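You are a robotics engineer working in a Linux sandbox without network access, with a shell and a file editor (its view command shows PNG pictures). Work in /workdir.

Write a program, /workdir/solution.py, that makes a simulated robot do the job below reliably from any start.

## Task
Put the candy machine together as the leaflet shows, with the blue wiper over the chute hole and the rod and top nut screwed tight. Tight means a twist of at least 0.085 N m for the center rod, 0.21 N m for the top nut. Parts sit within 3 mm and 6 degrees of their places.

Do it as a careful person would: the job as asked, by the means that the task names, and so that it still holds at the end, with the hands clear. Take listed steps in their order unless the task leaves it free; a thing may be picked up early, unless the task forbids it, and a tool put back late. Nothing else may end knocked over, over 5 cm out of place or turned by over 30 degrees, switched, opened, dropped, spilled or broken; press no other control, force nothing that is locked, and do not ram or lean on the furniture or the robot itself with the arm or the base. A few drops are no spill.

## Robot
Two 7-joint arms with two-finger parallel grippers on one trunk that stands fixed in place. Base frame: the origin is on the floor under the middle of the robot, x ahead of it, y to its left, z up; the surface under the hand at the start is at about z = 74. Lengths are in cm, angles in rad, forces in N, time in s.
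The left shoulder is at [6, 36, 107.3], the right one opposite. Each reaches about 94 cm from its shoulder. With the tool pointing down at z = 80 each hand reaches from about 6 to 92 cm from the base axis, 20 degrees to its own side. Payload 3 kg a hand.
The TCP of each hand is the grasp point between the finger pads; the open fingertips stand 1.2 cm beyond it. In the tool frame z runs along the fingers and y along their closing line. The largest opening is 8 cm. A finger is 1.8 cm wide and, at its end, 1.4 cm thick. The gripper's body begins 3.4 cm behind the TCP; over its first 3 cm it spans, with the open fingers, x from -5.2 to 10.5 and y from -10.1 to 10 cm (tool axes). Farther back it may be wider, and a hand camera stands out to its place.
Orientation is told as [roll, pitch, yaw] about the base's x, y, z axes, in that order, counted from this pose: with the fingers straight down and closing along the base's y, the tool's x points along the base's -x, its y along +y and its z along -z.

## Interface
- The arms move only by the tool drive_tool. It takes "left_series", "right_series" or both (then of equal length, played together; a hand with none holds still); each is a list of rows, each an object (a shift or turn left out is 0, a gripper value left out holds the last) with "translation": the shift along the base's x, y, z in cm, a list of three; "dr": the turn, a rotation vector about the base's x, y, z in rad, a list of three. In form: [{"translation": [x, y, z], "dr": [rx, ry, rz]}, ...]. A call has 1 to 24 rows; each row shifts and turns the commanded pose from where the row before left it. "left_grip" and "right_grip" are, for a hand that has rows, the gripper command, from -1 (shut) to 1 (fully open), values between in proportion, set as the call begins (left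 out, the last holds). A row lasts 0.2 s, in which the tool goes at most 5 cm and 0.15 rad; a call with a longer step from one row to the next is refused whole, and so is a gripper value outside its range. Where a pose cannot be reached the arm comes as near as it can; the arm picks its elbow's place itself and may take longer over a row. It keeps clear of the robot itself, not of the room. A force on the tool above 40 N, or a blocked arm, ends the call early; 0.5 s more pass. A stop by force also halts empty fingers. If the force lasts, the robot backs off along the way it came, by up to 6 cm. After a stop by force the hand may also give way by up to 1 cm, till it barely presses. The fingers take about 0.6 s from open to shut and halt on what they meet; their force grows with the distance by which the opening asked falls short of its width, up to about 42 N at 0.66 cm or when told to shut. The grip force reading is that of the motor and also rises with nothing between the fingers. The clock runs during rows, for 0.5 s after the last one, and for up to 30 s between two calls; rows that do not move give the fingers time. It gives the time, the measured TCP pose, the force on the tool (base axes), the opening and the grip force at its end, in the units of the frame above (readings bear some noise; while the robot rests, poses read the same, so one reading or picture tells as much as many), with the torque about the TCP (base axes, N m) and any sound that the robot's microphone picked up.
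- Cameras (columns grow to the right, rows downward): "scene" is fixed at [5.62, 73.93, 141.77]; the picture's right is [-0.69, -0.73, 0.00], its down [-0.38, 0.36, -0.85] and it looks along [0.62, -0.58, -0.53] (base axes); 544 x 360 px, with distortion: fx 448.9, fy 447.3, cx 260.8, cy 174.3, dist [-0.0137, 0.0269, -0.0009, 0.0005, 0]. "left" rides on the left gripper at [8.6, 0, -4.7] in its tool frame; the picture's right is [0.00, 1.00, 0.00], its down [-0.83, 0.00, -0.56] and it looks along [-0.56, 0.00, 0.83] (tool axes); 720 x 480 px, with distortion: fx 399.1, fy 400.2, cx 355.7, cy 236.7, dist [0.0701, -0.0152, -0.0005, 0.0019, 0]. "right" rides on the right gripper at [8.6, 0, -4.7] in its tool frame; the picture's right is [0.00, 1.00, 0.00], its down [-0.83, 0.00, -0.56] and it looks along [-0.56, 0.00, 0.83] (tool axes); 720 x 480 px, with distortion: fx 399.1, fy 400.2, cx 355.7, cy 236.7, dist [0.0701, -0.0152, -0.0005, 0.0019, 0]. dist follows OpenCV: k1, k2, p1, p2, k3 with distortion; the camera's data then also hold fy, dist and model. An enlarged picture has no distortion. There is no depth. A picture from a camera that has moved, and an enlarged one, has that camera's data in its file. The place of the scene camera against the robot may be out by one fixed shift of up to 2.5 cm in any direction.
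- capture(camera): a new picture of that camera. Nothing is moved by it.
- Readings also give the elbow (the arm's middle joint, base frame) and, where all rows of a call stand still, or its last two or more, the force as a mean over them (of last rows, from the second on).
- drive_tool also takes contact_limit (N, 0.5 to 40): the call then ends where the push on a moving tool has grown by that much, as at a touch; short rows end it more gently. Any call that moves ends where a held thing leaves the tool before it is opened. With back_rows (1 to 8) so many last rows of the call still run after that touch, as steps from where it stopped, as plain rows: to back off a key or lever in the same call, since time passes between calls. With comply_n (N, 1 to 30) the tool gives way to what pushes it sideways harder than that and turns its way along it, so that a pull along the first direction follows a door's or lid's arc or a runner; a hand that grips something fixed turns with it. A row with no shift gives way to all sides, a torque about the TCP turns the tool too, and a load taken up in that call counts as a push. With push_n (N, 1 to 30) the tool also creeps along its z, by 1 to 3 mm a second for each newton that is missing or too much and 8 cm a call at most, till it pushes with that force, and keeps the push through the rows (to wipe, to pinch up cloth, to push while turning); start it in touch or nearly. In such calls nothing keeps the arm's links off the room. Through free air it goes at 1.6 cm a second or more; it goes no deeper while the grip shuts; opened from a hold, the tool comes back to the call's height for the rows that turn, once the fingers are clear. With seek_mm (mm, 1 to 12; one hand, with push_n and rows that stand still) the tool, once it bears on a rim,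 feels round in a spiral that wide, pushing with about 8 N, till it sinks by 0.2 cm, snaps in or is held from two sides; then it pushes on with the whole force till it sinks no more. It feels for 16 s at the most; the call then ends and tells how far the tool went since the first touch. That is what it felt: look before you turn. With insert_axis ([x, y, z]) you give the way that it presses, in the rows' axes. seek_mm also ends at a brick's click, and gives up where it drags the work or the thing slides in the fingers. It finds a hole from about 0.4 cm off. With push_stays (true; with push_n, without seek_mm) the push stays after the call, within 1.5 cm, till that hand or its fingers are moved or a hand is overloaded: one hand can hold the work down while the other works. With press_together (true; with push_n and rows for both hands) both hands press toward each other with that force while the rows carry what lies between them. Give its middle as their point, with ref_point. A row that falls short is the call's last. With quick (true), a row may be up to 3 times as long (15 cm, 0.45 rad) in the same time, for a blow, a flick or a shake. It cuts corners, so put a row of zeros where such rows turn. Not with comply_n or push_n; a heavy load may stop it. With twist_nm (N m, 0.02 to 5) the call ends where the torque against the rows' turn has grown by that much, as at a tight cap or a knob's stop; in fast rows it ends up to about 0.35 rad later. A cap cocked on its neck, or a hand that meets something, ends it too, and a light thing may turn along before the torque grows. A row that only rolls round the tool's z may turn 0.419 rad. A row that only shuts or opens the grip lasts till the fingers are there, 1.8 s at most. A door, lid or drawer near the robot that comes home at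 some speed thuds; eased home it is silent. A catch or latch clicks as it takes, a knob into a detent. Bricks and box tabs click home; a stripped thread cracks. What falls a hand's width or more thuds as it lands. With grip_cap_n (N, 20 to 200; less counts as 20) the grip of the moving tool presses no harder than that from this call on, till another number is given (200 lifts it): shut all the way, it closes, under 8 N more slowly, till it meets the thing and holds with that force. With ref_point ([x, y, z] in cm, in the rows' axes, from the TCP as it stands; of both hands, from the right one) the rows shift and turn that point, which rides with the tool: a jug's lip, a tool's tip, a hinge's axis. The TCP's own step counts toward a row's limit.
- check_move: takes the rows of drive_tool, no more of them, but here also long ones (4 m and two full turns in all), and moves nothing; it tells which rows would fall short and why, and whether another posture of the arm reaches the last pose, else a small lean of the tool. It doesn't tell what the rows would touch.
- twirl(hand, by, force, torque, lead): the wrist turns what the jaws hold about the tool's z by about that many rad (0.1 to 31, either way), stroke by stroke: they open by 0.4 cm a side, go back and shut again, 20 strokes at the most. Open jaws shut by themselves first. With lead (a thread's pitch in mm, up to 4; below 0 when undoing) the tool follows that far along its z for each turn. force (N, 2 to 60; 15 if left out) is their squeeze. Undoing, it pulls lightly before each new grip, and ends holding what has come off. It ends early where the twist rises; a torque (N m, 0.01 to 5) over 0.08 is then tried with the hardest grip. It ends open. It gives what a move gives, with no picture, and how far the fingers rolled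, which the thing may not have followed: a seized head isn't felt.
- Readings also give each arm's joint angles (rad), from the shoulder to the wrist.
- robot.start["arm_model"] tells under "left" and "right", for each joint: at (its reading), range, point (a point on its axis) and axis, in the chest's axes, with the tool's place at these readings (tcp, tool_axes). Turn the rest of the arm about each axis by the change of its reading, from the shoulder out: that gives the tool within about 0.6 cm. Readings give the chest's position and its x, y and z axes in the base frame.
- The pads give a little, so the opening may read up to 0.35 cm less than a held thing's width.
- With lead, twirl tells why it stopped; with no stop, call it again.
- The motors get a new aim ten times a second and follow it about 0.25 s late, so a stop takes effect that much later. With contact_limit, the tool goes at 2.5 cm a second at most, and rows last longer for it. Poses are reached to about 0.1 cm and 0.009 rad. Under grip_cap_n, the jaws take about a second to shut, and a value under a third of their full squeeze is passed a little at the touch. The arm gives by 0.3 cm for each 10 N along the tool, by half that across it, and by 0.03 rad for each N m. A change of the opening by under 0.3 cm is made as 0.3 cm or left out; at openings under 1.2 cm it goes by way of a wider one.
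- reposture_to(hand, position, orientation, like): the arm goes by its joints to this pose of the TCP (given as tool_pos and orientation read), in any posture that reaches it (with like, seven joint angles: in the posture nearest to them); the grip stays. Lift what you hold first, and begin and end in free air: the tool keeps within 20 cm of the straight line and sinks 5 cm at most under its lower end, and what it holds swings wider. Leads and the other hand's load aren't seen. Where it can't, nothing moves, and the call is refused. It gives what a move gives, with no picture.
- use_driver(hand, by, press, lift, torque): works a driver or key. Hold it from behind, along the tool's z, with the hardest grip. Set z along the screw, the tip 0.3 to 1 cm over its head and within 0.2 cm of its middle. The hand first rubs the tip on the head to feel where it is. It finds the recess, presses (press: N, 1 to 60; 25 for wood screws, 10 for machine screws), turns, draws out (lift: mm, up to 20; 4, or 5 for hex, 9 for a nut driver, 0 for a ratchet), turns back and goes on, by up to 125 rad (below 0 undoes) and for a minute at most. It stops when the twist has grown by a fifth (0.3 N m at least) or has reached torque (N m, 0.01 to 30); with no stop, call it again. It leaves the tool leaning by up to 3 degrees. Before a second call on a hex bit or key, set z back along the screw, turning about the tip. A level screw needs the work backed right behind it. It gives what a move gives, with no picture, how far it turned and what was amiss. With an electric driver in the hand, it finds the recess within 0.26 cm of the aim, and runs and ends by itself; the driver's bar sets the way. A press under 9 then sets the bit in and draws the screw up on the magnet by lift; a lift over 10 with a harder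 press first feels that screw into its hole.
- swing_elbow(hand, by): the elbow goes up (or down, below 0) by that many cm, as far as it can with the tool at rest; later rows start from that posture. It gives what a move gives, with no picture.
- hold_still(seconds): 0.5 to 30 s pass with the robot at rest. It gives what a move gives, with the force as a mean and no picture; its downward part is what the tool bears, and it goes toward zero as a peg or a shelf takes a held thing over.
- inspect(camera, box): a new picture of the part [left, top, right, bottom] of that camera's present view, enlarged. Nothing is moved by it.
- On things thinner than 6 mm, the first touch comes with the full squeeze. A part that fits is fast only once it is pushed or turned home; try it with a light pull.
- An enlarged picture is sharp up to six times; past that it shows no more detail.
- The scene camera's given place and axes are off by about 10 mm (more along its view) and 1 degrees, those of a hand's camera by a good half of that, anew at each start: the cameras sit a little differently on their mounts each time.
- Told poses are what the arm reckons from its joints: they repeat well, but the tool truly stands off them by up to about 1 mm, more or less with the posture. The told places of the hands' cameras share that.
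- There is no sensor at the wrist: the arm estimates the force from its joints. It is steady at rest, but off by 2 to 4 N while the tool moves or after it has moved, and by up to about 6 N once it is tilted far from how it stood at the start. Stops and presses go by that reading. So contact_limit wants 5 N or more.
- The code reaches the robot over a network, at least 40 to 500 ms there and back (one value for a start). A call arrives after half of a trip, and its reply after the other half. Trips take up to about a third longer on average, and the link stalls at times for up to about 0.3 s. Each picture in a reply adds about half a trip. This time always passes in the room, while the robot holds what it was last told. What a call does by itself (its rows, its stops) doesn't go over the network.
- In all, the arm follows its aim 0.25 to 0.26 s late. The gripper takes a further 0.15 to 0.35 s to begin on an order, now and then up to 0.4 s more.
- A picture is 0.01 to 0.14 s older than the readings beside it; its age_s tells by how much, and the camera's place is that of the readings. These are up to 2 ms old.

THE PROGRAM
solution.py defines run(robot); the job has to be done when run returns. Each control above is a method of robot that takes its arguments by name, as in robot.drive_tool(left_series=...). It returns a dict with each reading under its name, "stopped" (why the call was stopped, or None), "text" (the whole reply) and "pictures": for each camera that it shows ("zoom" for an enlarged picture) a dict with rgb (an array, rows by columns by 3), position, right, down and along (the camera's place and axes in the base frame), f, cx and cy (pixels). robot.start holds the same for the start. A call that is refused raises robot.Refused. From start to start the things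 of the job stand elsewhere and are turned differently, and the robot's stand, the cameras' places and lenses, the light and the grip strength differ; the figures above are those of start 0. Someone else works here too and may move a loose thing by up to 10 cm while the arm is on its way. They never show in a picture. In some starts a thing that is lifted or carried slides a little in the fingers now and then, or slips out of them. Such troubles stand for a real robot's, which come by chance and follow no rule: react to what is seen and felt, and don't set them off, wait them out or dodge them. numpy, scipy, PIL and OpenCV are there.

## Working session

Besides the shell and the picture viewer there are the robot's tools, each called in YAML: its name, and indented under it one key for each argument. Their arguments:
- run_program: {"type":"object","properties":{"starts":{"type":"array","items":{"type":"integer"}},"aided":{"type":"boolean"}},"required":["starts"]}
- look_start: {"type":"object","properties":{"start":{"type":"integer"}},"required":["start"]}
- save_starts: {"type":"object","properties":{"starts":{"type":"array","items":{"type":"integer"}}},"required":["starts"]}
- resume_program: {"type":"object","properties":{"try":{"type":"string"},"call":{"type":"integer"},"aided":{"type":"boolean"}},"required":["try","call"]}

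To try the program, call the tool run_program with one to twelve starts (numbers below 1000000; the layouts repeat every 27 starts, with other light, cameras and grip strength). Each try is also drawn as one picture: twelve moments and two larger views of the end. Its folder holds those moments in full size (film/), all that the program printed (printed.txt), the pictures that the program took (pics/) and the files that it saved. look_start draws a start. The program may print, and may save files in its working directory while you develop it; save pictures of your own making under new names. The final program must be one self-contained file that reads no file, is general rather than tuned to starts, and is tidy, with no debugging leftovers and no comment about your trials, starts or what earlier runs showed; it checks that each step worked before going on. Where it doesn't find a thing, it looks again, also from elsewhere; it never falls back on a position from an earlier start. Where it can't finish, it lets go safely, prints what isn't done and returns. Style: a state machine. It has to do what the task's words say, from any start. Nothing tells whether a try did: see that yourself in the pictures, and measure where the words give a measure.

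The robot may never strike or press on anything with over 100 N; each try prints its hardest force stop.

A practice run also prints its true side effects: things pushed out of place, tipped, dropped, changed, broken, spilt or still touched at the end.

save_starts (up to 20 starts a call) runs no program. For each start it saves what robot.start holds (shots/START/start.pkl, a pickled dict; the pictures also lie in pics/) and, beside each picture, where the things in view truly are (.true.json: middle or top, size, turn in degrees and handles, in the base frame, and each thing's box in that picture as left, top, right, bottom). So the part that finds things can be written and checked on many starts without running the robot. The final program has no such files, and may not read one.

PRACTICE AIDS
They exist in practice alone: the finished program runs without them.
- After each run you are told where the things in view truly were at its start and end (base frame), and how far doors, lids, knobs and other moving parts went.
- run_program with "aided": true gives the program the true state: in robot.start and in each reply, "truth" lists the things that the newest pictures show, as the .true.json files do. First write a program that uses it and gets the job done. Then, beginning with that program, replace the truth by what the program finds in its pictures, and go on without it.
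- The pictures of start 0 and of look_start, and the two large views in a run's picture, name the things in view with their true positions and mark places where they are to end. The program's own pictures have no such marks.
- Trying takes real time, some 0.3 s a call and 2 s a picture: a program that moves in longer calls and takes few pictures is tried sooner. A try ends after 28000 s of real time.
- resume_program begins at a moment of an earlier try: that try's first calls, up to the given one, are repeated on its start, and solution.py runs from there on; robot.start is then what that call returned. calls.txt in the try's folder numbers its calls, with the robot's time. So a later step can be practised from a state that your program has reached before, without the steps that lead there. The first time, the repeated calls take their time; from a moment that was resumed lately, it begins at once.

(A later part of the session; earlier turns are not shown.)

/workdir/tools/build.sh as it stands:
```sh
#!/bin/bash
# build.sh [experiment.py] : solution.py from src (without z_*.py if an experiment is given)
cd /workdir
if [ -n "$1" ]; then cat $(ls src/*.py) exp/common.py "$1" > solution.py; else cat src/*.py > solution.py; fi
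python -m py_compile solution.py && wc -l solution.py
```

run_program:
  starts: [1000,1012,1013,1014,1015,1016,1017,1018,1019,1020,1021,1022]

```text
start 1000: the program ran to its end; ended at 433 s after 282 calls; force stops 0; side effects: candy gear is still touched; picture: runs/048_start1000/film.png
truly, at the start (base frame, cm): drive gear middle [37.9, -44.6, 76.0], turned -150.0 degrees; portion wheel middle [46.9, -53.5, 76.1], turned 93.0 degrees; wiper middle [26.7, -63.3, 75.8], turned -41.0 degrees; globe middle [87.2, -8.7, 80.5], turned 85.0 degrees; globe lid middle [69.4, -18.8, 75.7], turned -92.0 degrees; catch dish middle [81.9, -26.9, 75.9], turned -79.0 degrees; center rod middle [35.4, -67.9, 80.3], turned -50.0 degrees; top nut middle [33.5, -71.7, 76.0], turned 102.0 degrees; candy machine handle middle [58.3, -46.4, 78.1], turned to -720.0 degrees (shut -720.0, open 720.0); wheel board middle [40.7, -57.0, 75.1], turned -140.0 degrees; candy machine base middle [60.8, -39.3, 80.5], turned -135.0 degrees; candy machine leaflet middle [77.2, -55.5, 87.3], turned -133.0 degrees
truly, at the end (base frame, cm): drive gear middle [33.3, -38.4, 94.3], turned -145.0 degrees; portion wheel middle [40.4, -54.5, 76.1], turned 92.0 degrees; wiper middle [26.7, -63.3, 75.8], turned -41.0 degrees; globe middle [87.2, -8.7, 80.5], turned 85.0 degrees; globe lid middle [69.4, -18.8, 75.7], turned -92.0 degrees; catch dish middle [81.9, -26.9, 75.9], turned -79.0 degrees; center rod middle [35.4, -67.9, 80.3], turned -50.0 degrees; top nut middle [33.5, -71.7, 76.0], turned 102.0 degrees; wheel board middle [40.7, -57.0, 75.1], turned -140.0 degrees; candy machine handle middle [58.3, -46.4, 78.1], turned to -720.0 degrees (shut -720.0,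 open 720.0); candy machine base middle [60.8, -39.3, 80.5], turned -135.0 degrees
truly, parts that move: candy machine handle turns from -720 (shut) to 720 (open) degrees: -720 at the start, -720 to -720 on the way, -720 at the end
pick: the gear slipped out of the fingers
fit: no way leads to the next place
set_down: no way leads to the next place
fit: no way leads to the next place
set_down: no way leads to the next place
fit: no way leads to the next place
set_down: no way leads to the next place
fit: no way leads to the next place
set_down: no way leads to the next place
fit: no way leads to the next place
set_down: no way leads to the next place
finish: no way leads to the next place
finish: no way leads to the next place
finish: no way leads the right hand home
not done: the gear is not in its place
not done: the wheel is not in its place
not done: the wiper is not in its place
not done: the rod is not in its place
not done: the globe is not in its place
not done: the lid is not in its place
not done: the nut is not in its place
not done: the dish is not in its place

start 1012: the program ran to its end; ended at 1435 s after 804 calls; force stops 0; side effects: none; picture: runs/048_start1012/film.png
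truly, at the start (base frame, cm): drive gear middle [68.5, -9.8, 76.3], turned -94.0 degrees; portion wheel middle [81.6, -8.0, 76.1], turned -129.0 degrees; wiper middle [65.1, -21.9, 75.5], turned -146.0 degrees; globe middle [86.6, 48.6, 80.3], turned 46.0 degrees; globe lid middle [73.9, 32.7, 75.7], turned -110.0 degrees; catch dish middle [65.0, 21.9, 75.5], turned 3.0 degrees; center rod middle [81.4, -25.1, 80.3], turned -2.0 degrees; top nut middle [83.9, -18.0, 76.0], turned 11.0 degrees; wheel board middle [76.7, -14.0, 75.1], turned -92.0 degrees; candy machine base middle [75.8, 10.2, 80.5], turned -90.0 degrees; globe board middle [75.5, 38.1, 74.4], turned -87.0 degrees; candy machine handle middle [79.0, 3.4, 78.1], turned to -720.0 degrees (shut -720.0, open 720.0)
truly, at the end (base frame, cm): drive gear middle [78.9, 10.3, 82.4], turned 149.0 degrees; portion wheel middle [79.0, 10.3, 83.0], turned 149.0 degrees; wiper middle [77.4, 10.4, 85.1], turned -94.0 degrees; globe middle [79.0, 10.3, 89.2], turned 32.0 degrees; globe lid middle [79.0, 10.3, 95.0], turned 106.0 degrees; catch dish middle [69.6, 10.3, 76.0], turned 159.0 degrees; center rod middle [79.0, 10.3, 91.5], turned -105.0 degrees; top nut middle [79.0, 10.3, 96.9], turned 12.0 degrees; globe board middle [75.5, 38.1, 74.4], turned -87.0 degrees
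truly, parts that move: candy machine handle turns from -720 (shut) to 720 (open) degrees: -720 at the start, -720 to -720 on the way, -720 at the end
fit: the rod does not go down into its seat
fit: the rod does not go down into its seat

start 1013: the program ran to its end; ended at 1464 s after 776 calls; force stops 0; side effects: none; picture: runs/048_start1013/film.png
truly, at the start (base frame, cm): drive gear middle [58.5, -17.8, 75.4], turned 171.0 degrees; portion wheel middle [62.3, -5.1, 76.0], turned 160.0 degrees; wiper middle [61.7, -27.5, 75.6], turned 114.0 degrees; globe middle [72.9, 49.8, 80.5], turned -85.0 degrees; globe lid middle [74.5, 25.7, 75.7], turned 125.0 degrees; catch dish middle [58.5, 28.4, 75.6], turned 105.0 degrees; center rod middle [77.4, -27.7, 80.3], turned -2.0 degrees; top nut middle [79.8, -14.4, 76.0], turned 135.0 degrees; candy machine base middle [70.8, 10.2, 80.5], turned -90.0 degrees; candy machine handle middle [74.0, 3.4, 78.1], turned to -720.0 degrees (shut -720.0, open 720.0); wheel board middle [72.7, -16.5, 75.1], turned -92.0 degrees; globe board middle [71.1, 38.1, 74.4], turned -99.0 degrees
truly, at the end (base frame, cm): drive gear middle [74.0, 10.1, 82.4], turned 149.0 degrees; portion wheel middle [74.0, 10.2, 83.0], turned 89.0 degrees; wiper middle [72.5, 10.1, 85.1], turned -90.0 degrees; globe middle [74.0, 10.1, 89.2], turned -40.0 degrees; globe lid middle [74.0, 10.1, 95.0], turned -34.0 degrees; catch dish middle [64.7, 10.2, 76.0], turned -35.0 degrees; center rod middle [74.0, 10.2, 91.5], turned 115.0 degrees; top nut middle [74.0, 10.2, 96.9], turned 102.0 degrees; globe board middle [71.1, 38.1, 74.4], turned -99.0 degrees
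truly, parts that move: candy machine handle turns from -720 (shut) to 720 (open) degrees: -720 at the start, -720 to -720 on the way, -720 at the end
pick: the gear is no longer where it was

start 1014: the program ran to its end; ended at 1241 s after 747 calls; force stops 0; side effects: none; picture: runs/048_start1014/film.png
truly, at the start (base frame, cm): drive gear middle [58.0, -11.6, 75.9], turned 85.0 degrees; portion wheel middle [68.6, -14.0, 76.1], turned 175.0 degrees; wiper middle [66.1, -24.2, 75.8], turned -13.0 degrees; globe middle [76.5, 49.6, 80.4], turned 3.0 degrees; globe lid middle [74.1, 24.3, 75.7], turned 13.0 degrees; catch dish middle [61.1, 18.6, 75.5], turned -64.0 degrees; center rod middle [73.7, -33.3, 80.3], turned -3.0 degrees; top nut middle [78.0, -37.5, 76.0], turned -92.0 degrees; globe board middle [72.6, 32.9, 74.4], turned -90.0 degrees; candy machine base middle [70.8, 5.2, 80.5], turned -90.0 degrees; candy machine handle middle [74.0, -1.6, 78.1], turned to -720.0 degrees (shut -720.0, open 720.0); wheel board middle [69.3, -22.0, 75.1], turned -93.0 degrees
truly, at the end (base frame, cm): portion wheel middle [74.0, 5.1, 83.0], turned -91.0 degrees; wiper middle [72.4, 5.1, 85.1], turned -90.0 degrees; globe middle [74.0, 5.1, 89.2], turned -60.0 degrees; globe lid middle [74.0, 5.1, 95.0], turned -140.0 degrees; catch dish middle [64.5, 5.1, 76.0], turned 120.0 degrees; center rod middle [74.0, 5.1, 91.5], turned 142.0 degrees; top nut middle [74.0, 5.1, 96.9], turned -27.0 degrees; globe board middle [72.6, 32.9, 74.4], turned -90.0 degrees; wheel board middle [69.3, -22.0, 75.1], turned -93.0 degrees
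truly, parts that move: candy machine handle turns from -720 (shut) to 720 (open) degrees: -720 at the start, -720 to -720 on the way, -720 at the end

start 1015: the program ran to its end; ended at 1492 s after 808 calls; force stops 1, the hardest at 40 N; side effects: none; picture: runs/048_start1015/film.png
truly, at the start (base frame, cm): drive gear middle [63.7, -24.4, 76.0], turned 50.0 degrees; portion wheel middle [66.3, -8.9, 76.1], turned -174.0 degrees; wiper middle [64.6, -36.4, 75.8], turned -123.0 degrees; globe middle [79.4, 46.2, 80.5], turned -167.0 degrees; globe lid middle [83.1, 25.0, 75.7], turned -147.0 degrees; catch dish middle [65.5, 24.7, 75.6], turned 82.0 degrees; center rod middle [79.7, -33.2, 80.3], turned -2.0 degrees; top nut middle [84.7, -28.6, 76.0], turned 24.0 degrees; candy machine base middle [75.8, 5.2, 80.5], turned -90.0 degrees; wheel board middle [75.1, -22.0, 75.1], turned -92.0 degrees; candy machine handle middle [79.0, -1.6, 78.1], turned to -720.0 degrees (shut -720.0, open 720.0); globe board middle [75.8, 36.8, 74.4], turned -87.0 degrees; candy machine leaflet middle [99.5, 12.7, 87.3], turned -88.0 degrees
truly, at the end (base frame, cm): portion wheel middle [79.0, 5.1, 83.0], turned -150.0 degrees; wiper middle [77.5, 5.2, 85.1], turned -90.0 degrees; globe middle [79.0, 5.2, 89.2], turned 101.0 degrees; globe lid middle [79.0, 5.2, 95.0], turned -124.0 degrees; catch dish middle [69.6, 5.2, 76.0], turned -97.0 degrees; center rod middle [79.0, 5.2, 91.5], turned 137.0 degrees; top nut middle [79.0, 5.2, 96.9], turned 2.0 degrees; globe board middle [75.8, 36.8, 74.4], turned -87.0 degrees
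truly, parts that move: candy machine handle turns from -720 (shut) to 720 (open) degrees: -720 at the start, -720 to -720 on the way, -720 at the end

start 1016: the program ran to its end; ended at 1591 s after 841 calls; force stops 0; side effects: none; picture: runs/048_start1016/film.png
truly, at the start (base frame, cm): drive gear middle [61.9, -23.9, 76.1], turned 80.0 degrees; portion wheel middle [72.9, -15.2, 76.1], turned 158.0 degrees; wiper middle [63.6, -36.2, 75.8], turned -100.0 degrees; globe middle [69.7, 44.6, 80.5], turned 51.0 degrees; globe lid middle [77.4, 27.8, 75.7], turned -36.0 degrees; catch dish middle [62.9, 25.1, 75.9], turned 175.0 degrees; center rod middle [77.7, -35.8, 80.3], turned -1.0 degrees; top nut middle [78.6, -31.2, 76.0], turned 98.0 degrees; candy machine base middle [70.8, 5.2, 80.5], turned -90.0 degrees; candy machine handle middle [74.0, -1.6, 78.1], turned to -720.0 degrees (shut -720.0, open 720.0); globe board middle [68.1, 30.8, 74.4], turned -98.0 degrees; wheel board middle [72.8, -24.7, 75.1], turned -91.0 degrees
truly, at the end (base frame, cm): drive gear middle [74.1, 5.1, 82.4], turned 29.0 degrees; portion wheel middle [74.1, 5.1, 83.0], turned -91.0 degrees; wiper middle [72.5, 5.1, 85.1], turned -90.0 degrees; globe middle [74.1, 5.1, 89.2], turned -104.0 degrees; globe lid middle [74.1, 5.1, 95.0], turned 162.0 degrees; catch dish middle [64.7, 5.3, 76.0], turned 69.0 degrees; center rod middle [74.1, 5.1, 91.5], turned 148.0 degrees; top nut middle [74.1, 5.1, 96.9], turned 153.0 degrees; globe board middle [68.1, 30.8, 74.4], turned -98.0 degrees; wheel board middle [72.8, -24.7, 75.1], turned -91.0 degrees
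truly, parts that move: candy machine handle turns from -720 (shut) to 720 (open) degrees: -720 at the start, -720 to -720 on the way, -720 at the end
pick: the fingers missed the wheel
fit: the wiper slipped out of the fingers

start 1017: the program ran to its end; ended at 1551 s after 814 calls; force stops 0; side effects: none; picture: runs/048_start1017/film.png
truly, at the start (base frame, cm): drive gear middle [62.1, -9.3, 76.3], turned -65.0 degrees; portion wheel middle [73.3, -6.8, 76.1], turned -50.0 degrees; wiper middle [81.3, -29.7, 75.6], turned -178.0 degrees; globe middle [71.9, 47.0, 80.5], turned -91.0 degrees; globe lid middle [69.0, 29.5, 75.7], turned -129.0 degrees; catch dish middle [60.0, 45.5, 75.9], turned -172.0 degrees; center rod middle [74.8, -27.3, 80.3], turned 0.0 degrees; top nut middle [78.4, -21.9, 76.0], turned -12.0 degrees; candy machine base middle [70.8, 10.2, 80.5], turned -90.0 degrees; candy machine handle middle [74.0, 3.4, 78.1], turned to -720.0 degrees (shut -720.0, open 720.0); candy machine leaflet middle [93.8, 14.9, 87.3], turned -93.0 degrees; wheel board middle [69.8, -16.3, 75.1], turned -90.0 degrees; globe board middle [66.0, 40.8, 74.4], turned -96.0 degrees
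truly, at the end (base frame, cm): portion wheel middle [74.2, 10.3, 83.0], turned 29.0 degrees; wiper middle [72.5, 10.4, 85.1], turned -92.0 degrees; globe middle [74.1, 10.3, 89.2], turned -150.0 degrees; globe lid middle [74.1, 10.3, 95.0], turned 75.0 degrees; catch dish middle [64.7, 10.3, 76.0], turned 17.0 degrees; center rod middle [74.0, 10.3, 91.5], turned 148.0 degrees; top nut middle [74.0, 10.3, 96.9], turned 7.0 degrees; globe board middle [66.0, 40.8, 74.4], turned -96.0 degrees
truly, parts that move: candy machine handle turns from -720 (shut) to 720 (open) degrees: -720 at the start, -720 to -720 on the way, -720 at the end
pick: the nut is no longer where it was

start 1018: the program ran to its end; ended at 1487 s after 670 calls; force stops 0; side effects: none; picture: runs/048_start1018/film.png
truly, at the start (base frame, cm): drive gear middle [81.2, -22.4, 76.3], turned -20.0 degrees; portion wheel middle [72.9, -10.7, 76.1], turned 132.0 degrees; wiper middle [66.2, -25.6, 75.8], turned -81.0 degrees; globe middle [77.7, 52.8, 80.3], turned -80.0 degrees; globe lid middle [72.0, 31.6, 75.7], turned -56.0 degrees; catch dish middle [59.0, 39.7, 75.8], turned 179.0 degrees; center rod middle [77.5, -29.4, 80.3], turned 3.0 degrees; top nut middle [58.5, -6.6, 75.1], turned -160.0 degrees; wheel board middle [71.9, -18.6, 75.1], turned -87.0 degrees; candy machine base middle [70.8, 10.2, 80.5], turned -90.0 degrees; globe board middle [69.3, 38.2, 74.4], turned -100.0 degrees; candy machine handle middle [74.0, 3.4, 78.1], turned to -720.0 degrees (shut -720.0, open 720.0)
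truly, at the end (base frame, cm): portion wheel middle [74.0, 10.2, 83.0], turned -149.0 degrees; wiper middle [72.5, 10.2, 85.1], turned -90.0 degrees; globe middle [74.0, 10.2, 89.2], turned -155.0 degrees; globe lid middle [74.1, 10.2, 95.0], turned 161.0 degrees; catch dish middle [64.7, 10.2, 76.0], turned 35.0 degrees; center rod middle [74.0, 10.2, 91.5], turned 111.0 degrees; top nut middle [74.0, 10.2, 96.9], turned -65.0 degrees; globe board middle [69.3, 38.2, 74.4], turned -100.0 degrees
truly, parts that move: candy machine handle turns from -720 (shut) to 720 (open) degrees: -720 at the start, -720 to -720 on the way, -720 at the end

start 1019: the program ran to its end; ended at 1267 s after 690 calls; force stops 0; side effects: none; picture: runs/048_start1019/film.png
truly, at the start (base frame, cm): drive gear middle [58.8, -6.6, 75.4], turned -143.0 degrees; portion wheel middle [78.5, -11.3, 76.1], turned 177.0 degrees; wiper middle [59.7, -35.7, 75.8], turned -102.0 degrees; globe middle [62.8, 39.3, 80.5], turned -7.0 degrees; globe lid middle [81.2, 35.4, 75.3], turned -163.0 degrees; catch dish middle [61.1, 19.6, 75.9], turned -14.0 degrees; center rod middle [74.8, -34.3, 80.3], turned -4.0 degrees; top nut middle [80.1, -25.1, 76.0], turned -179.0 degrees; candy machine base middle [70.8, 5.2, 80.5], turned -90.0 degrees; globe board middle [69.4, 31.4, 74.4], turned -94.0 degrees; wheel board middle [70.5, -23.0, 75.1], turned -94.0 degrees; candy machine handle middle [74.0, -1.6, 78.1], turned to -720.0 degrees (shut -720.0, open 720.0)
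truly, at the end (base frame, cm): portion wheel middle [73.9, 5.1, 83.0], turned -150.0 degrees; wiper middle [72.3, 5.2, 85.1], turned -90.0 degrees; globe middle [73.9, 5.1, 89.2], turned -174.0 degrees; globe lid middle [73.8, 5.1, 95.0], turned -128.0 degrees; catch dish middle [64.5, 5.2, 76.0], turned -14.0 degrees; center rod middle [73.9, 5.1, 91.5], turned 145.0 degrees; top nut middle [73.9, 5.1, 96.9], turned 44.0 degrees; globe board middle [69.4, 31.4, 74.4], turned -94.0 degrees; wheel board middle [70.5, -23.0, 75.1], turned -94.0 degrees
truly, parts that move: candy machine handle turns from -720 (shut) to 720 (open) degrees: -720 at the start, -720 to -720 on the way, -720 at the end

start 1020: the program ran to its end; ended at 1378 s after 824 calls; force stops 0; side effects: none; picture: runs/048_start1020/film.png
truly, at the start (base frame, cm): drive gear middle [59.7, -15.6, 76.2], turned -177.0 degrees; portion wheel middle [70.6, -6.7, 76.1], turned -28.0 degrees; wiper middle [80.5, -17.9, 75.7], turned -97.0 degrees; globe middle [68.4, 49.7, 80.5], turned 81.0 degrees; globe lid middle [78.2, 34.6, 75.7], turned -9.0 degrees; catch dish middle [67.3, 25.7, 75.9], turned -109.0 degrees; center rod middle [73.6, -27.6, 80.3], turned -9.0 degrees; top nut middle [66.5, -28.6, 76.0], turned -41.0 degrees; candy machine base middle [70.8, 10.2, 80.5], turned -90.0 degrees; globe board middle [72.5, 40.0, 74.4], turned -88.0 degrees; candy machine handle middle [74.0, 3.4, 78.1], turned to -720.0 degrees (shut -720.0, open 720.0); wheel board middle [70.3, -16.0, 75.1], turned -99.0 degrees
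truly, at the end (base frame, cm): drive gear middle [74.1, 10.2, 82.4], turned -30.0 degrees; portion wheel middle [74.1, 10.2, 83.0], turned -150.0 degrees; wiper middle [72.5, 10.3, 85.1], turned -93.0 degrees; globe middle [74.0, 10.2, 89.2], turned 3.0 degrees; globe lid middle [74.0, 10.2, 95.0], turned -172.0 degrees; catch dish middle [64.6, 10.3, 76.0], turned 15.0 degrees; center rod middle [74.0, 10.2, 91.5], turned 112.0 degrees; top nut middle [74.0, 10.2, 96.9], turned 6.0 degrees; globe board middle [72.5, 40.0, 74.4], turned -88.0 degrees
truly, parts that move: candy machine handle turns from -720 (shut) to 720 (open) degrees: -720 at the start, -720 to -720 on the way, -720 at the end
pick: the dish slipped out of the fingers

start 1021: the program ran to its end; ended at 1890 s after 969 calls; force stops 0; side effects: none; picture: runs/048_start1021/film.png
truly, at the start (base frame, cm): drive gear middle [63.8, -23.8, 76.1], turned -7.0 degrees; portion wheel middle [76.6, -18.5, 76.1], turned 129.0 degrees; wiper middle [63.5, -41.0, 75.5], turned 121.0 degrees; globe middle [71.8, 37.8, 80.5], turned 51.0 degrees; globe lid middle [82.5, 18.6, 75.7], turned 21.0 degrees; catch dish middle [66.7, 18.1, 75.7], turned 158.0 degrees; center rod middle [79.8, -37.3, 80.3], turned 0.0 degrees; top nut middle [86.8, -45.8, 75.1], turned 82.0 degrees; candy machine base middle [75.8, 0.2, 80.5], turned -90.0 degrees; wheel board middle [74.8, -26.3, 75.1], turned -90.0 degrees; candy machine handle middle [79.0, -6.6, 78.1], turned to -720.0 degrees (shut -720.0, open 720.0)
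truly, at the end (base frame, cm): drive gear middle [79.1, 0.2, 82.4], turned 90.0 degrees; portion wheel middle [79.2, 0.2, 83.0], turned -89.0 degrees; wiper middle [77.6, 0.2, 85.1], turned -90.0 degrees; globe middle [79.1, 0.2, 89.2], turned -111.0 degrees; globe lid middle [79.1, 0.3, 95.0], turned 50.0 degrees; catch dish middle [69.7, 0.2, 76.0], turned -26.0 degrees; center rod middle [79.1, 0.2, 91.5], turned 156.0 degrees; top nut middle [79.1, 0.2, 96.9], turned -167.0 degrees; globe board middle [76.6, 31.9, 74.4], turned -86.0 degrees; wheel board middle [74.8, -26.3, 75.1], turned -90.0 degrees
truly, parts that move: candy machine handle turns from -720 (shut) to 720 (open) degrees: -720 at the start, -720 to -720 on the way, -720 at the end
pick: the gear is no longer where it was

start 1022: the program ran to its end; ended at 1462 s after 714 calls; force stops 0; side effects: none; picture: runs/048_start1022/film.png
truly, at the start (base frame, cm): drive gear middle [60.4, -19.2, 76.2], turned -165.0 degrees; portion wheel middle [73.0, -14.3, 76.1], turned 63.0 degrees; wiper middle [80.4, -31.6, 75.8], turned 82.0 degrees; globe middle [80.9, 37.8, 80.4], turned -6.0 degrees; globe lid middle [69.8, 17.9, 75.7], turned 60.0 degrees; catch dish middle [59.2, 27.9, 75.5], turned 62.0 degrees; center rod middle [75.0, -35.9, 80.3], turned -4.0 degrees; top nut middle [61.7, -10.8, 76.0], turned -14.0 degrees; wheel board middle [70.7, -24.6, 75.1], turned -94.0 degrees
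truly, at the end (base frame, cm): drive gear middle [74.1, 0.2, 82.4], turned 150.0 degrees; portion wheel middle [74.2, 0.2, 83.0], turned 149.0 degrees; wiper middle [72.5, 0.2, 85.1], turned -91.0 degrees; globe middle [74.0, 0.2, 89.2], turned 8.0 degrees; globe lid middle [74.1, 0.2, 95.0], turned -75.0 degrees; catch dish middle [64.7, 0.3, 76.0], turned -70.0 degrees; center rod middle [74.0, 0.2, 91.5], turned 87.0 degrees; top nut middle [74.0, 0.2, 96.9], turned 109.0 degrees; globe board middle [70.6, 30.3, 74.4], turned -81.0 degrees; wheel board middle [70.7, -24.6, 75.1], turned -94.0 degrees
truly, parts that move: candy machine handle turns from -720 (shut) to 720 (open) degrees: -720 at the start, -720 to -720 on the way, -720 at the end
```

```bash
cd /workdir; tools/build.sh; sed -n '/== PICK gear/,$p' runs/048_start1000/log.txt | cut -c1-210 | head -75
```

```text
2367 solution.py
== PICK gear call 138 t=216
 > pick gear
 > reach_round gear
    r drive1 right_grip=0.0 c139 t=222 at [ 29.61 -72.31  92.8 ] w=4.02 g=0 F=[ 0.7 -1.7  0.8] M=[ 0.34  0.02 -0.05] e=5 off [-0.04 -0.01  0.  ]  
    r go False [ 35.3 -40.6  82. ] lean 45 yaw 119 off 33.96 swing 2 j=[-0.6 -0.1 -0.4  2.6 -0.2  0.7 -0.9]
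    r drive14  c142 t=226 at [ 38.25 -40.56  82.44] w=4.02 g=0 F=[ 1.  -0.2  0.7] M=[ 0.22  0.07 -0.12] e=0 off [-0.05  0.04 -0.03]  
    r go True [ 38.3 -40.6  82.5] lean 38 yaw 56 off 0.07 swing 5 j=[-0.3  0.1  0.4  2.8 -1.   0.8  0. ]
  refine gear v[26] s=0.87 [ 38.138 -44.858  74.655] lean 15.4@130 yaw 0.6 d [-0.022  0.003 -0.088] r [-0.  -0.  -0.1] (0.4s)
  search gear v[26] s=0.87 [ 38.14  -44.858  74.649] lean 15.4@130 yaw 0.6 d [-0.02   0.003 -0.094] r [-0.  -0.  -0.1] (1.2s)
    r drive10 contact_limit=7.0 c145 t=232 at [ 37.74 -43.31  78.82] w=4.02 g=0 F=[-4.4 -0.4  2.3] M=[ 0.3  -0.47  0.23] e=3 off [-0.04  0.02 -0.02]  
    r drive3 contact_limit=7.0 c146 t=233 at [ 37.67 -43.77  78.23] w=4.02 g=0 F=[-2.6 -0.3  0.8] M=[ 0.24 -0.31  0.29] e=3 off [-0.07 -0.01 -0.05]  
    r drive3 contact_limit=7.0 c147 t=234 at [ 37.73 -44.05  77.93] w=4.02 g=0 F=[-1.6 -0.7  1.1] M=[ 0.24 -0.25  0.11] e=3 off [ 0.02 -0.04  0.01]  
    r drive3 contact_limit=7.0 c148 t=236 at [ 37.57 -44.21  77.64] w=4.02 g=0 F=[-0.6 -2.   1. ] M=[ 0.46 -0.17  0.11] e=3 off [-0.04 -0.02 -0.  ]  
    r drive1 right_grip=-1.0 grip_cap_n=40 c149 t=237 at [ 37.57 -44.21  77.64] w=2.15 g=31 F=[-0.9 -1.9  0.6] M=[ 0.46 -0.21  0.12] e=3 off [-0.04 -0.02  0.  ]  
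 > lift_clear
    r drive5 contact_limit=15 c150 t=238 at [ 37.61 -44.23  79.13] w=2.22 g=0 F=[-2.5 -0.3  0.3] M=[ 0.02 -0.38  0.09] e=3 off [ 0.   -0.04 -0.01]  
!! TROUBLE the gear slipped out of the fingers
== RECOVER gear call 151 t=239
 > withdraw
 > withdraw
    r drive1 right_grip=-0.625 c152 t=240 at [ 37.68 -44.12  79.34] w=1.48 g=0 F=[-2.5  1.2  0.2] M=[-0.13 -0.32  0.15] e=3 off [-0.01 -0.02 -0.05]  
    r drive6 contact_limit=14.0 c153 t=243 at [ 38.3  -40.48  84.05] w=1.48 g=0 F=[-2.6  0.8 -1.1] M=[-0.03 -0.37  0.16] e=-0 off [-0.05 -0.01 -0.07]  
== LOCATE gear call 153 t=243
 > find_machine
 > measure_machine
    r drive11  c155 t=246 at [ 49.27 -40.79 111.61] w=1.48 g=0 F=[-1.4  0.5 -0.1] M=[-0.04 -0.06 -0.1 ] e=-2 off [-0.01 -0.04 -0.01]  
    r go True [ 49.3 -40.7 111.6] lean 4 yaw -0 off 0.05 swing 2 j=[-0.2 -0.3  0.1  2.3  0.   1.3 -0.1]
  search machine v[28] s=0.65 [ 63.142 -41.496  74.013] lean 0.2@-66 yaw 134.5 d [ 0.007  0.067 -0.062] r [0.2 0.1 0.4] (2.3s)
    r drive14  c161 t=255 at [ 62.33 -43.56  96.9 ] w=1.48 g=0 F=[-1.5  1.  -1.7] M=[-0.08 -0.15  0.02] e=2 off [-0.03 -0.01 -0.08]  
    r go True [ 62.4 -43.6  97. ] lean 4 yaw 90 off 0.08 swing 1 j=[-0.2  0.2  0.1  2.1 -0.1  0.8 -1.6]
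  refine machine v[28, 29] s=0.59 [ 63.089 -41.545  74.055] lean 0.2@33 yaw 134.2 d [-0.054 -0.049  0.042] r [-0.1  0.1 -0.4] (1.1s)
== FIND gear call 163 t=256
 > find_again gear
    r drive8  c165 t=260 at [ 38.68 -50.02 103.47] w=1.48 g=0 F=[ 1.6 -0.6  0.4] M=[ 0.17  0.01 -0.1 ] e=-3 off [-0.05 -0.03 -0.06]  
    r go True [ 38.7 -50.  103.5] lean 14 yaw 90 off 0.08 swing 1 j=[-0.3 -0.6 -0.   2.8 -0.3  0.9 -1.7]
    r drive20  c169 t=266 at [ 33.78 -41.15 103.46] w=1.48 g=0 F=[0.9 0.4 1.7] M=[-0.01 -0.03 -0.07] e=-11 off [-0.06  0.02 -0.07]  
    r go True [ 33.8 -41.2 103.5] lean 14 yaw -45 off 0.09 swing 13 j=[-0.6 -0.7  0.3  2.8  0.3  1.3  0.3]
 > find_part gear
 > find_near gear
    r drive4  c173 t=271 at [ 34.08 -41.71  94.13] w=1.48 g=0 F=[-2.   0.1  0.7] M=[ 0.   -0.43 -0.02] e=-10 off [-0.   -0.04 -0.02]  
    r go True [ 34.1 -41.7  94.1] lean 4 yaw -45 off 0.04 swing 14 j=[-0.6 -0.6  0.5  3.   0.4  0.9  0.3]
    r drive14  c177 t=276 at [ 34.91 -48.62  94.11] w=1.48 g=0 F=[-2.   3.7  0.9] M=[-0.34 -0.15  0.05] e=-5 off [-0.03 -0.01 -0.04]  
    r go True [ 34.9 -48.6  94.1] lean 4 yaw 45 off 0.05 swing 3 j=[-0.5 -0.5  0.1  2.9 -0.   0.7 -1.2]
  recognise gear v[32, 33] s=0.83 [ 38.177 -44.64   74.72 ] lean 14.6@131 yaw 4.3  (82.8s)
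== CHOOSE gear call 179 t=277
== PICK gear call 179 t=277
 > pick gear
 > reach_round gear
    r drive1 right_grip=0.0 c180 t=308 at [ 34.9  -48.63  94.11] w=4.02 g=0 F=[-2.   3.6  0.9] M=[-0.32 -0.17  0.04] e=-5 off [-0.04 -0.02 -0.04]  
    r drive14  c182 t=313 at [ 35.16 -40.67  81.96] w=4.02 g=0 F=[-0.4 -0.8  1.7] M=[ 0.3  -0.03 -0.02] e=-30 off [-0.05 -0.03 -0.04]  
    r swing_elbow {'by': 20} c183 t=314 at [ 35.17 -40.69  81.97] w=4.02 g=0 F=[-1.8 -1.   1.8] M=[ 0.28 -0.13  0.12] e=-30 stopped=None | []
    r drive1  c184 t=315 at [ 35.22 -40.58  81.97] w=4.02 g=0 F=[-1.8 -2.   2.9] M=[ 0.41 -0.09  0.12] e=-30 off [ 0.01  0.06 -0.03]  
    r go True [ 35.2 -40.6  82. ] lean 44 yaw 123 off 0.07 swing 51 j=[-1.4 -1.   2.3  2.8  2.4  0.  -3.5]
  refine gear v[34] s=0.90 [ 38.174 -44.627  74.646] lean 14.7@130 yaw 4.3 d [-0.003  0.013 -0.074] r [-0.4  0.1 -0.1] (0.3s)
  search gear v[34] s=0.90 [ 38.175 -44.628  74.641] lean 14.8@130 yaw 4.3 d [-0.002  0.012 -0.079] r [-0.4  0.1 -0.1] (1.3s)
    r drive10 contact_limit=7.0 c187 t=321 at [ 37.11 -43.16  78.71] w=4.02 g=0 F=[-1.5 -0.2 -0.9] M=[ 0.07 -0.35  0.11] e=-32 off [ 0.05  0.02 -0.02]  
    r drive3 contact_limit=7.0 c188 t=322 at [ 37.36 -43.58  78.22] w=4.02 g=0 F=[-1.8  0.   2.4] M=[ 0.27 -0.1   0.08] e=-32 off [ 0.06  0.01 -0.  ]  
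    r drive3 contact_limit=7.0 c189 t=323 at [ 37.49 -43.82  77.92] w=4.02 g=0 F=[-2.1  1.2  0.4] M=[ 0.17 -0.25 -0.01] e=-32 off [0.02 0.02 0.02]  
    r drive4 contact_limit=7.0 c190 t=325 at [ 37.67 -43.98  77.66] w=4.02 g=0 F=[-1.9  0.5  2. ] M=[ 0.22 -0.14 -0.01] e=-33 off [0.03 0.06 0.02]  
    r drive1 right_grip=-1.0 grip_cap_n=40 c191 t=326 at [ 37.67 -43.98  77.66] w=2.15 g=31 F=[-2.6  0.2  1.5] M=[ 0.17 -0.18  0.09] e=-33 off [0.03 0.06 0.02]  
 > lift_clear
    r drive5 contact_limit=15 c192 t=328 at [ 37.63 -44.02  79.15] w=2.15 g=31 F=[-2.1 -1.9 -0.9] M=[ 0.23 -0.31  0.13] e=-32 off [-0.01  0.02  0.01]  
    r drive4  c193 t=329 at [ 36.41 -42.37  82.23] w=2.11 g=31 F=[-0.6 -1.5 -0.6] M=[ 0.22 -0.26 -0.03] e=-31 off [-0.   -0.04 -0.05]  
  refine gear v[35] s=0.67 [ 36.904 -42.935  78.976] lean 14.0@128 yaw 4.9 d [-0.011  0.082 -0.24 ] r [0.3 0.9 0.6] (0.3s)
  search gear v[35] s=0.83 [ 36.909 -42.875  78.885] lean 11.6@134 yaw 4.2 d [-0.006  0.142 -0.33 ] r [2.9 1.5 0.3] (1.5s)
== FIT gear call 195 t=330
 > carry
    r go False [ 63.1 -41.5  94.5] lean 33 yaw 74 off 29.36 swing 60 j=[-1.3 -1.1  2.2  2.8  2.2  0.2 -3.2]
    r go False [ 63.1 -41.6  94.5] lean 33 yaw -106 off 29.37 swing 60 j=[-1.3 -1.1  2.2  2.8  2.2  0.2 -3.2]
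    r go False [ 63.1 -41.5  94.5] lean 33 yaw -46 off 29.38 swing 60 j=[-1.3 -1.1  2.2  2.8  2.2  0.2 -3.2]
    r go False [ 63.1 -41.5  94.5] lean 33 yaw 14 off 29.37 swing 60 j=[-1.3 -1.1  2.2  2.8  2.2  0.2 -3.2]
    r go False [ 63.1 -41.5  94.5] lean 33 yaw 134 off 29.35 swing 60 j=[-1.3 -1.1  2.2  2.8  2.2  0.2 -3.2]
!! TROUBLE no way leads to the next place
== RECOVER gear call 200 t=330
 > withdraw
```

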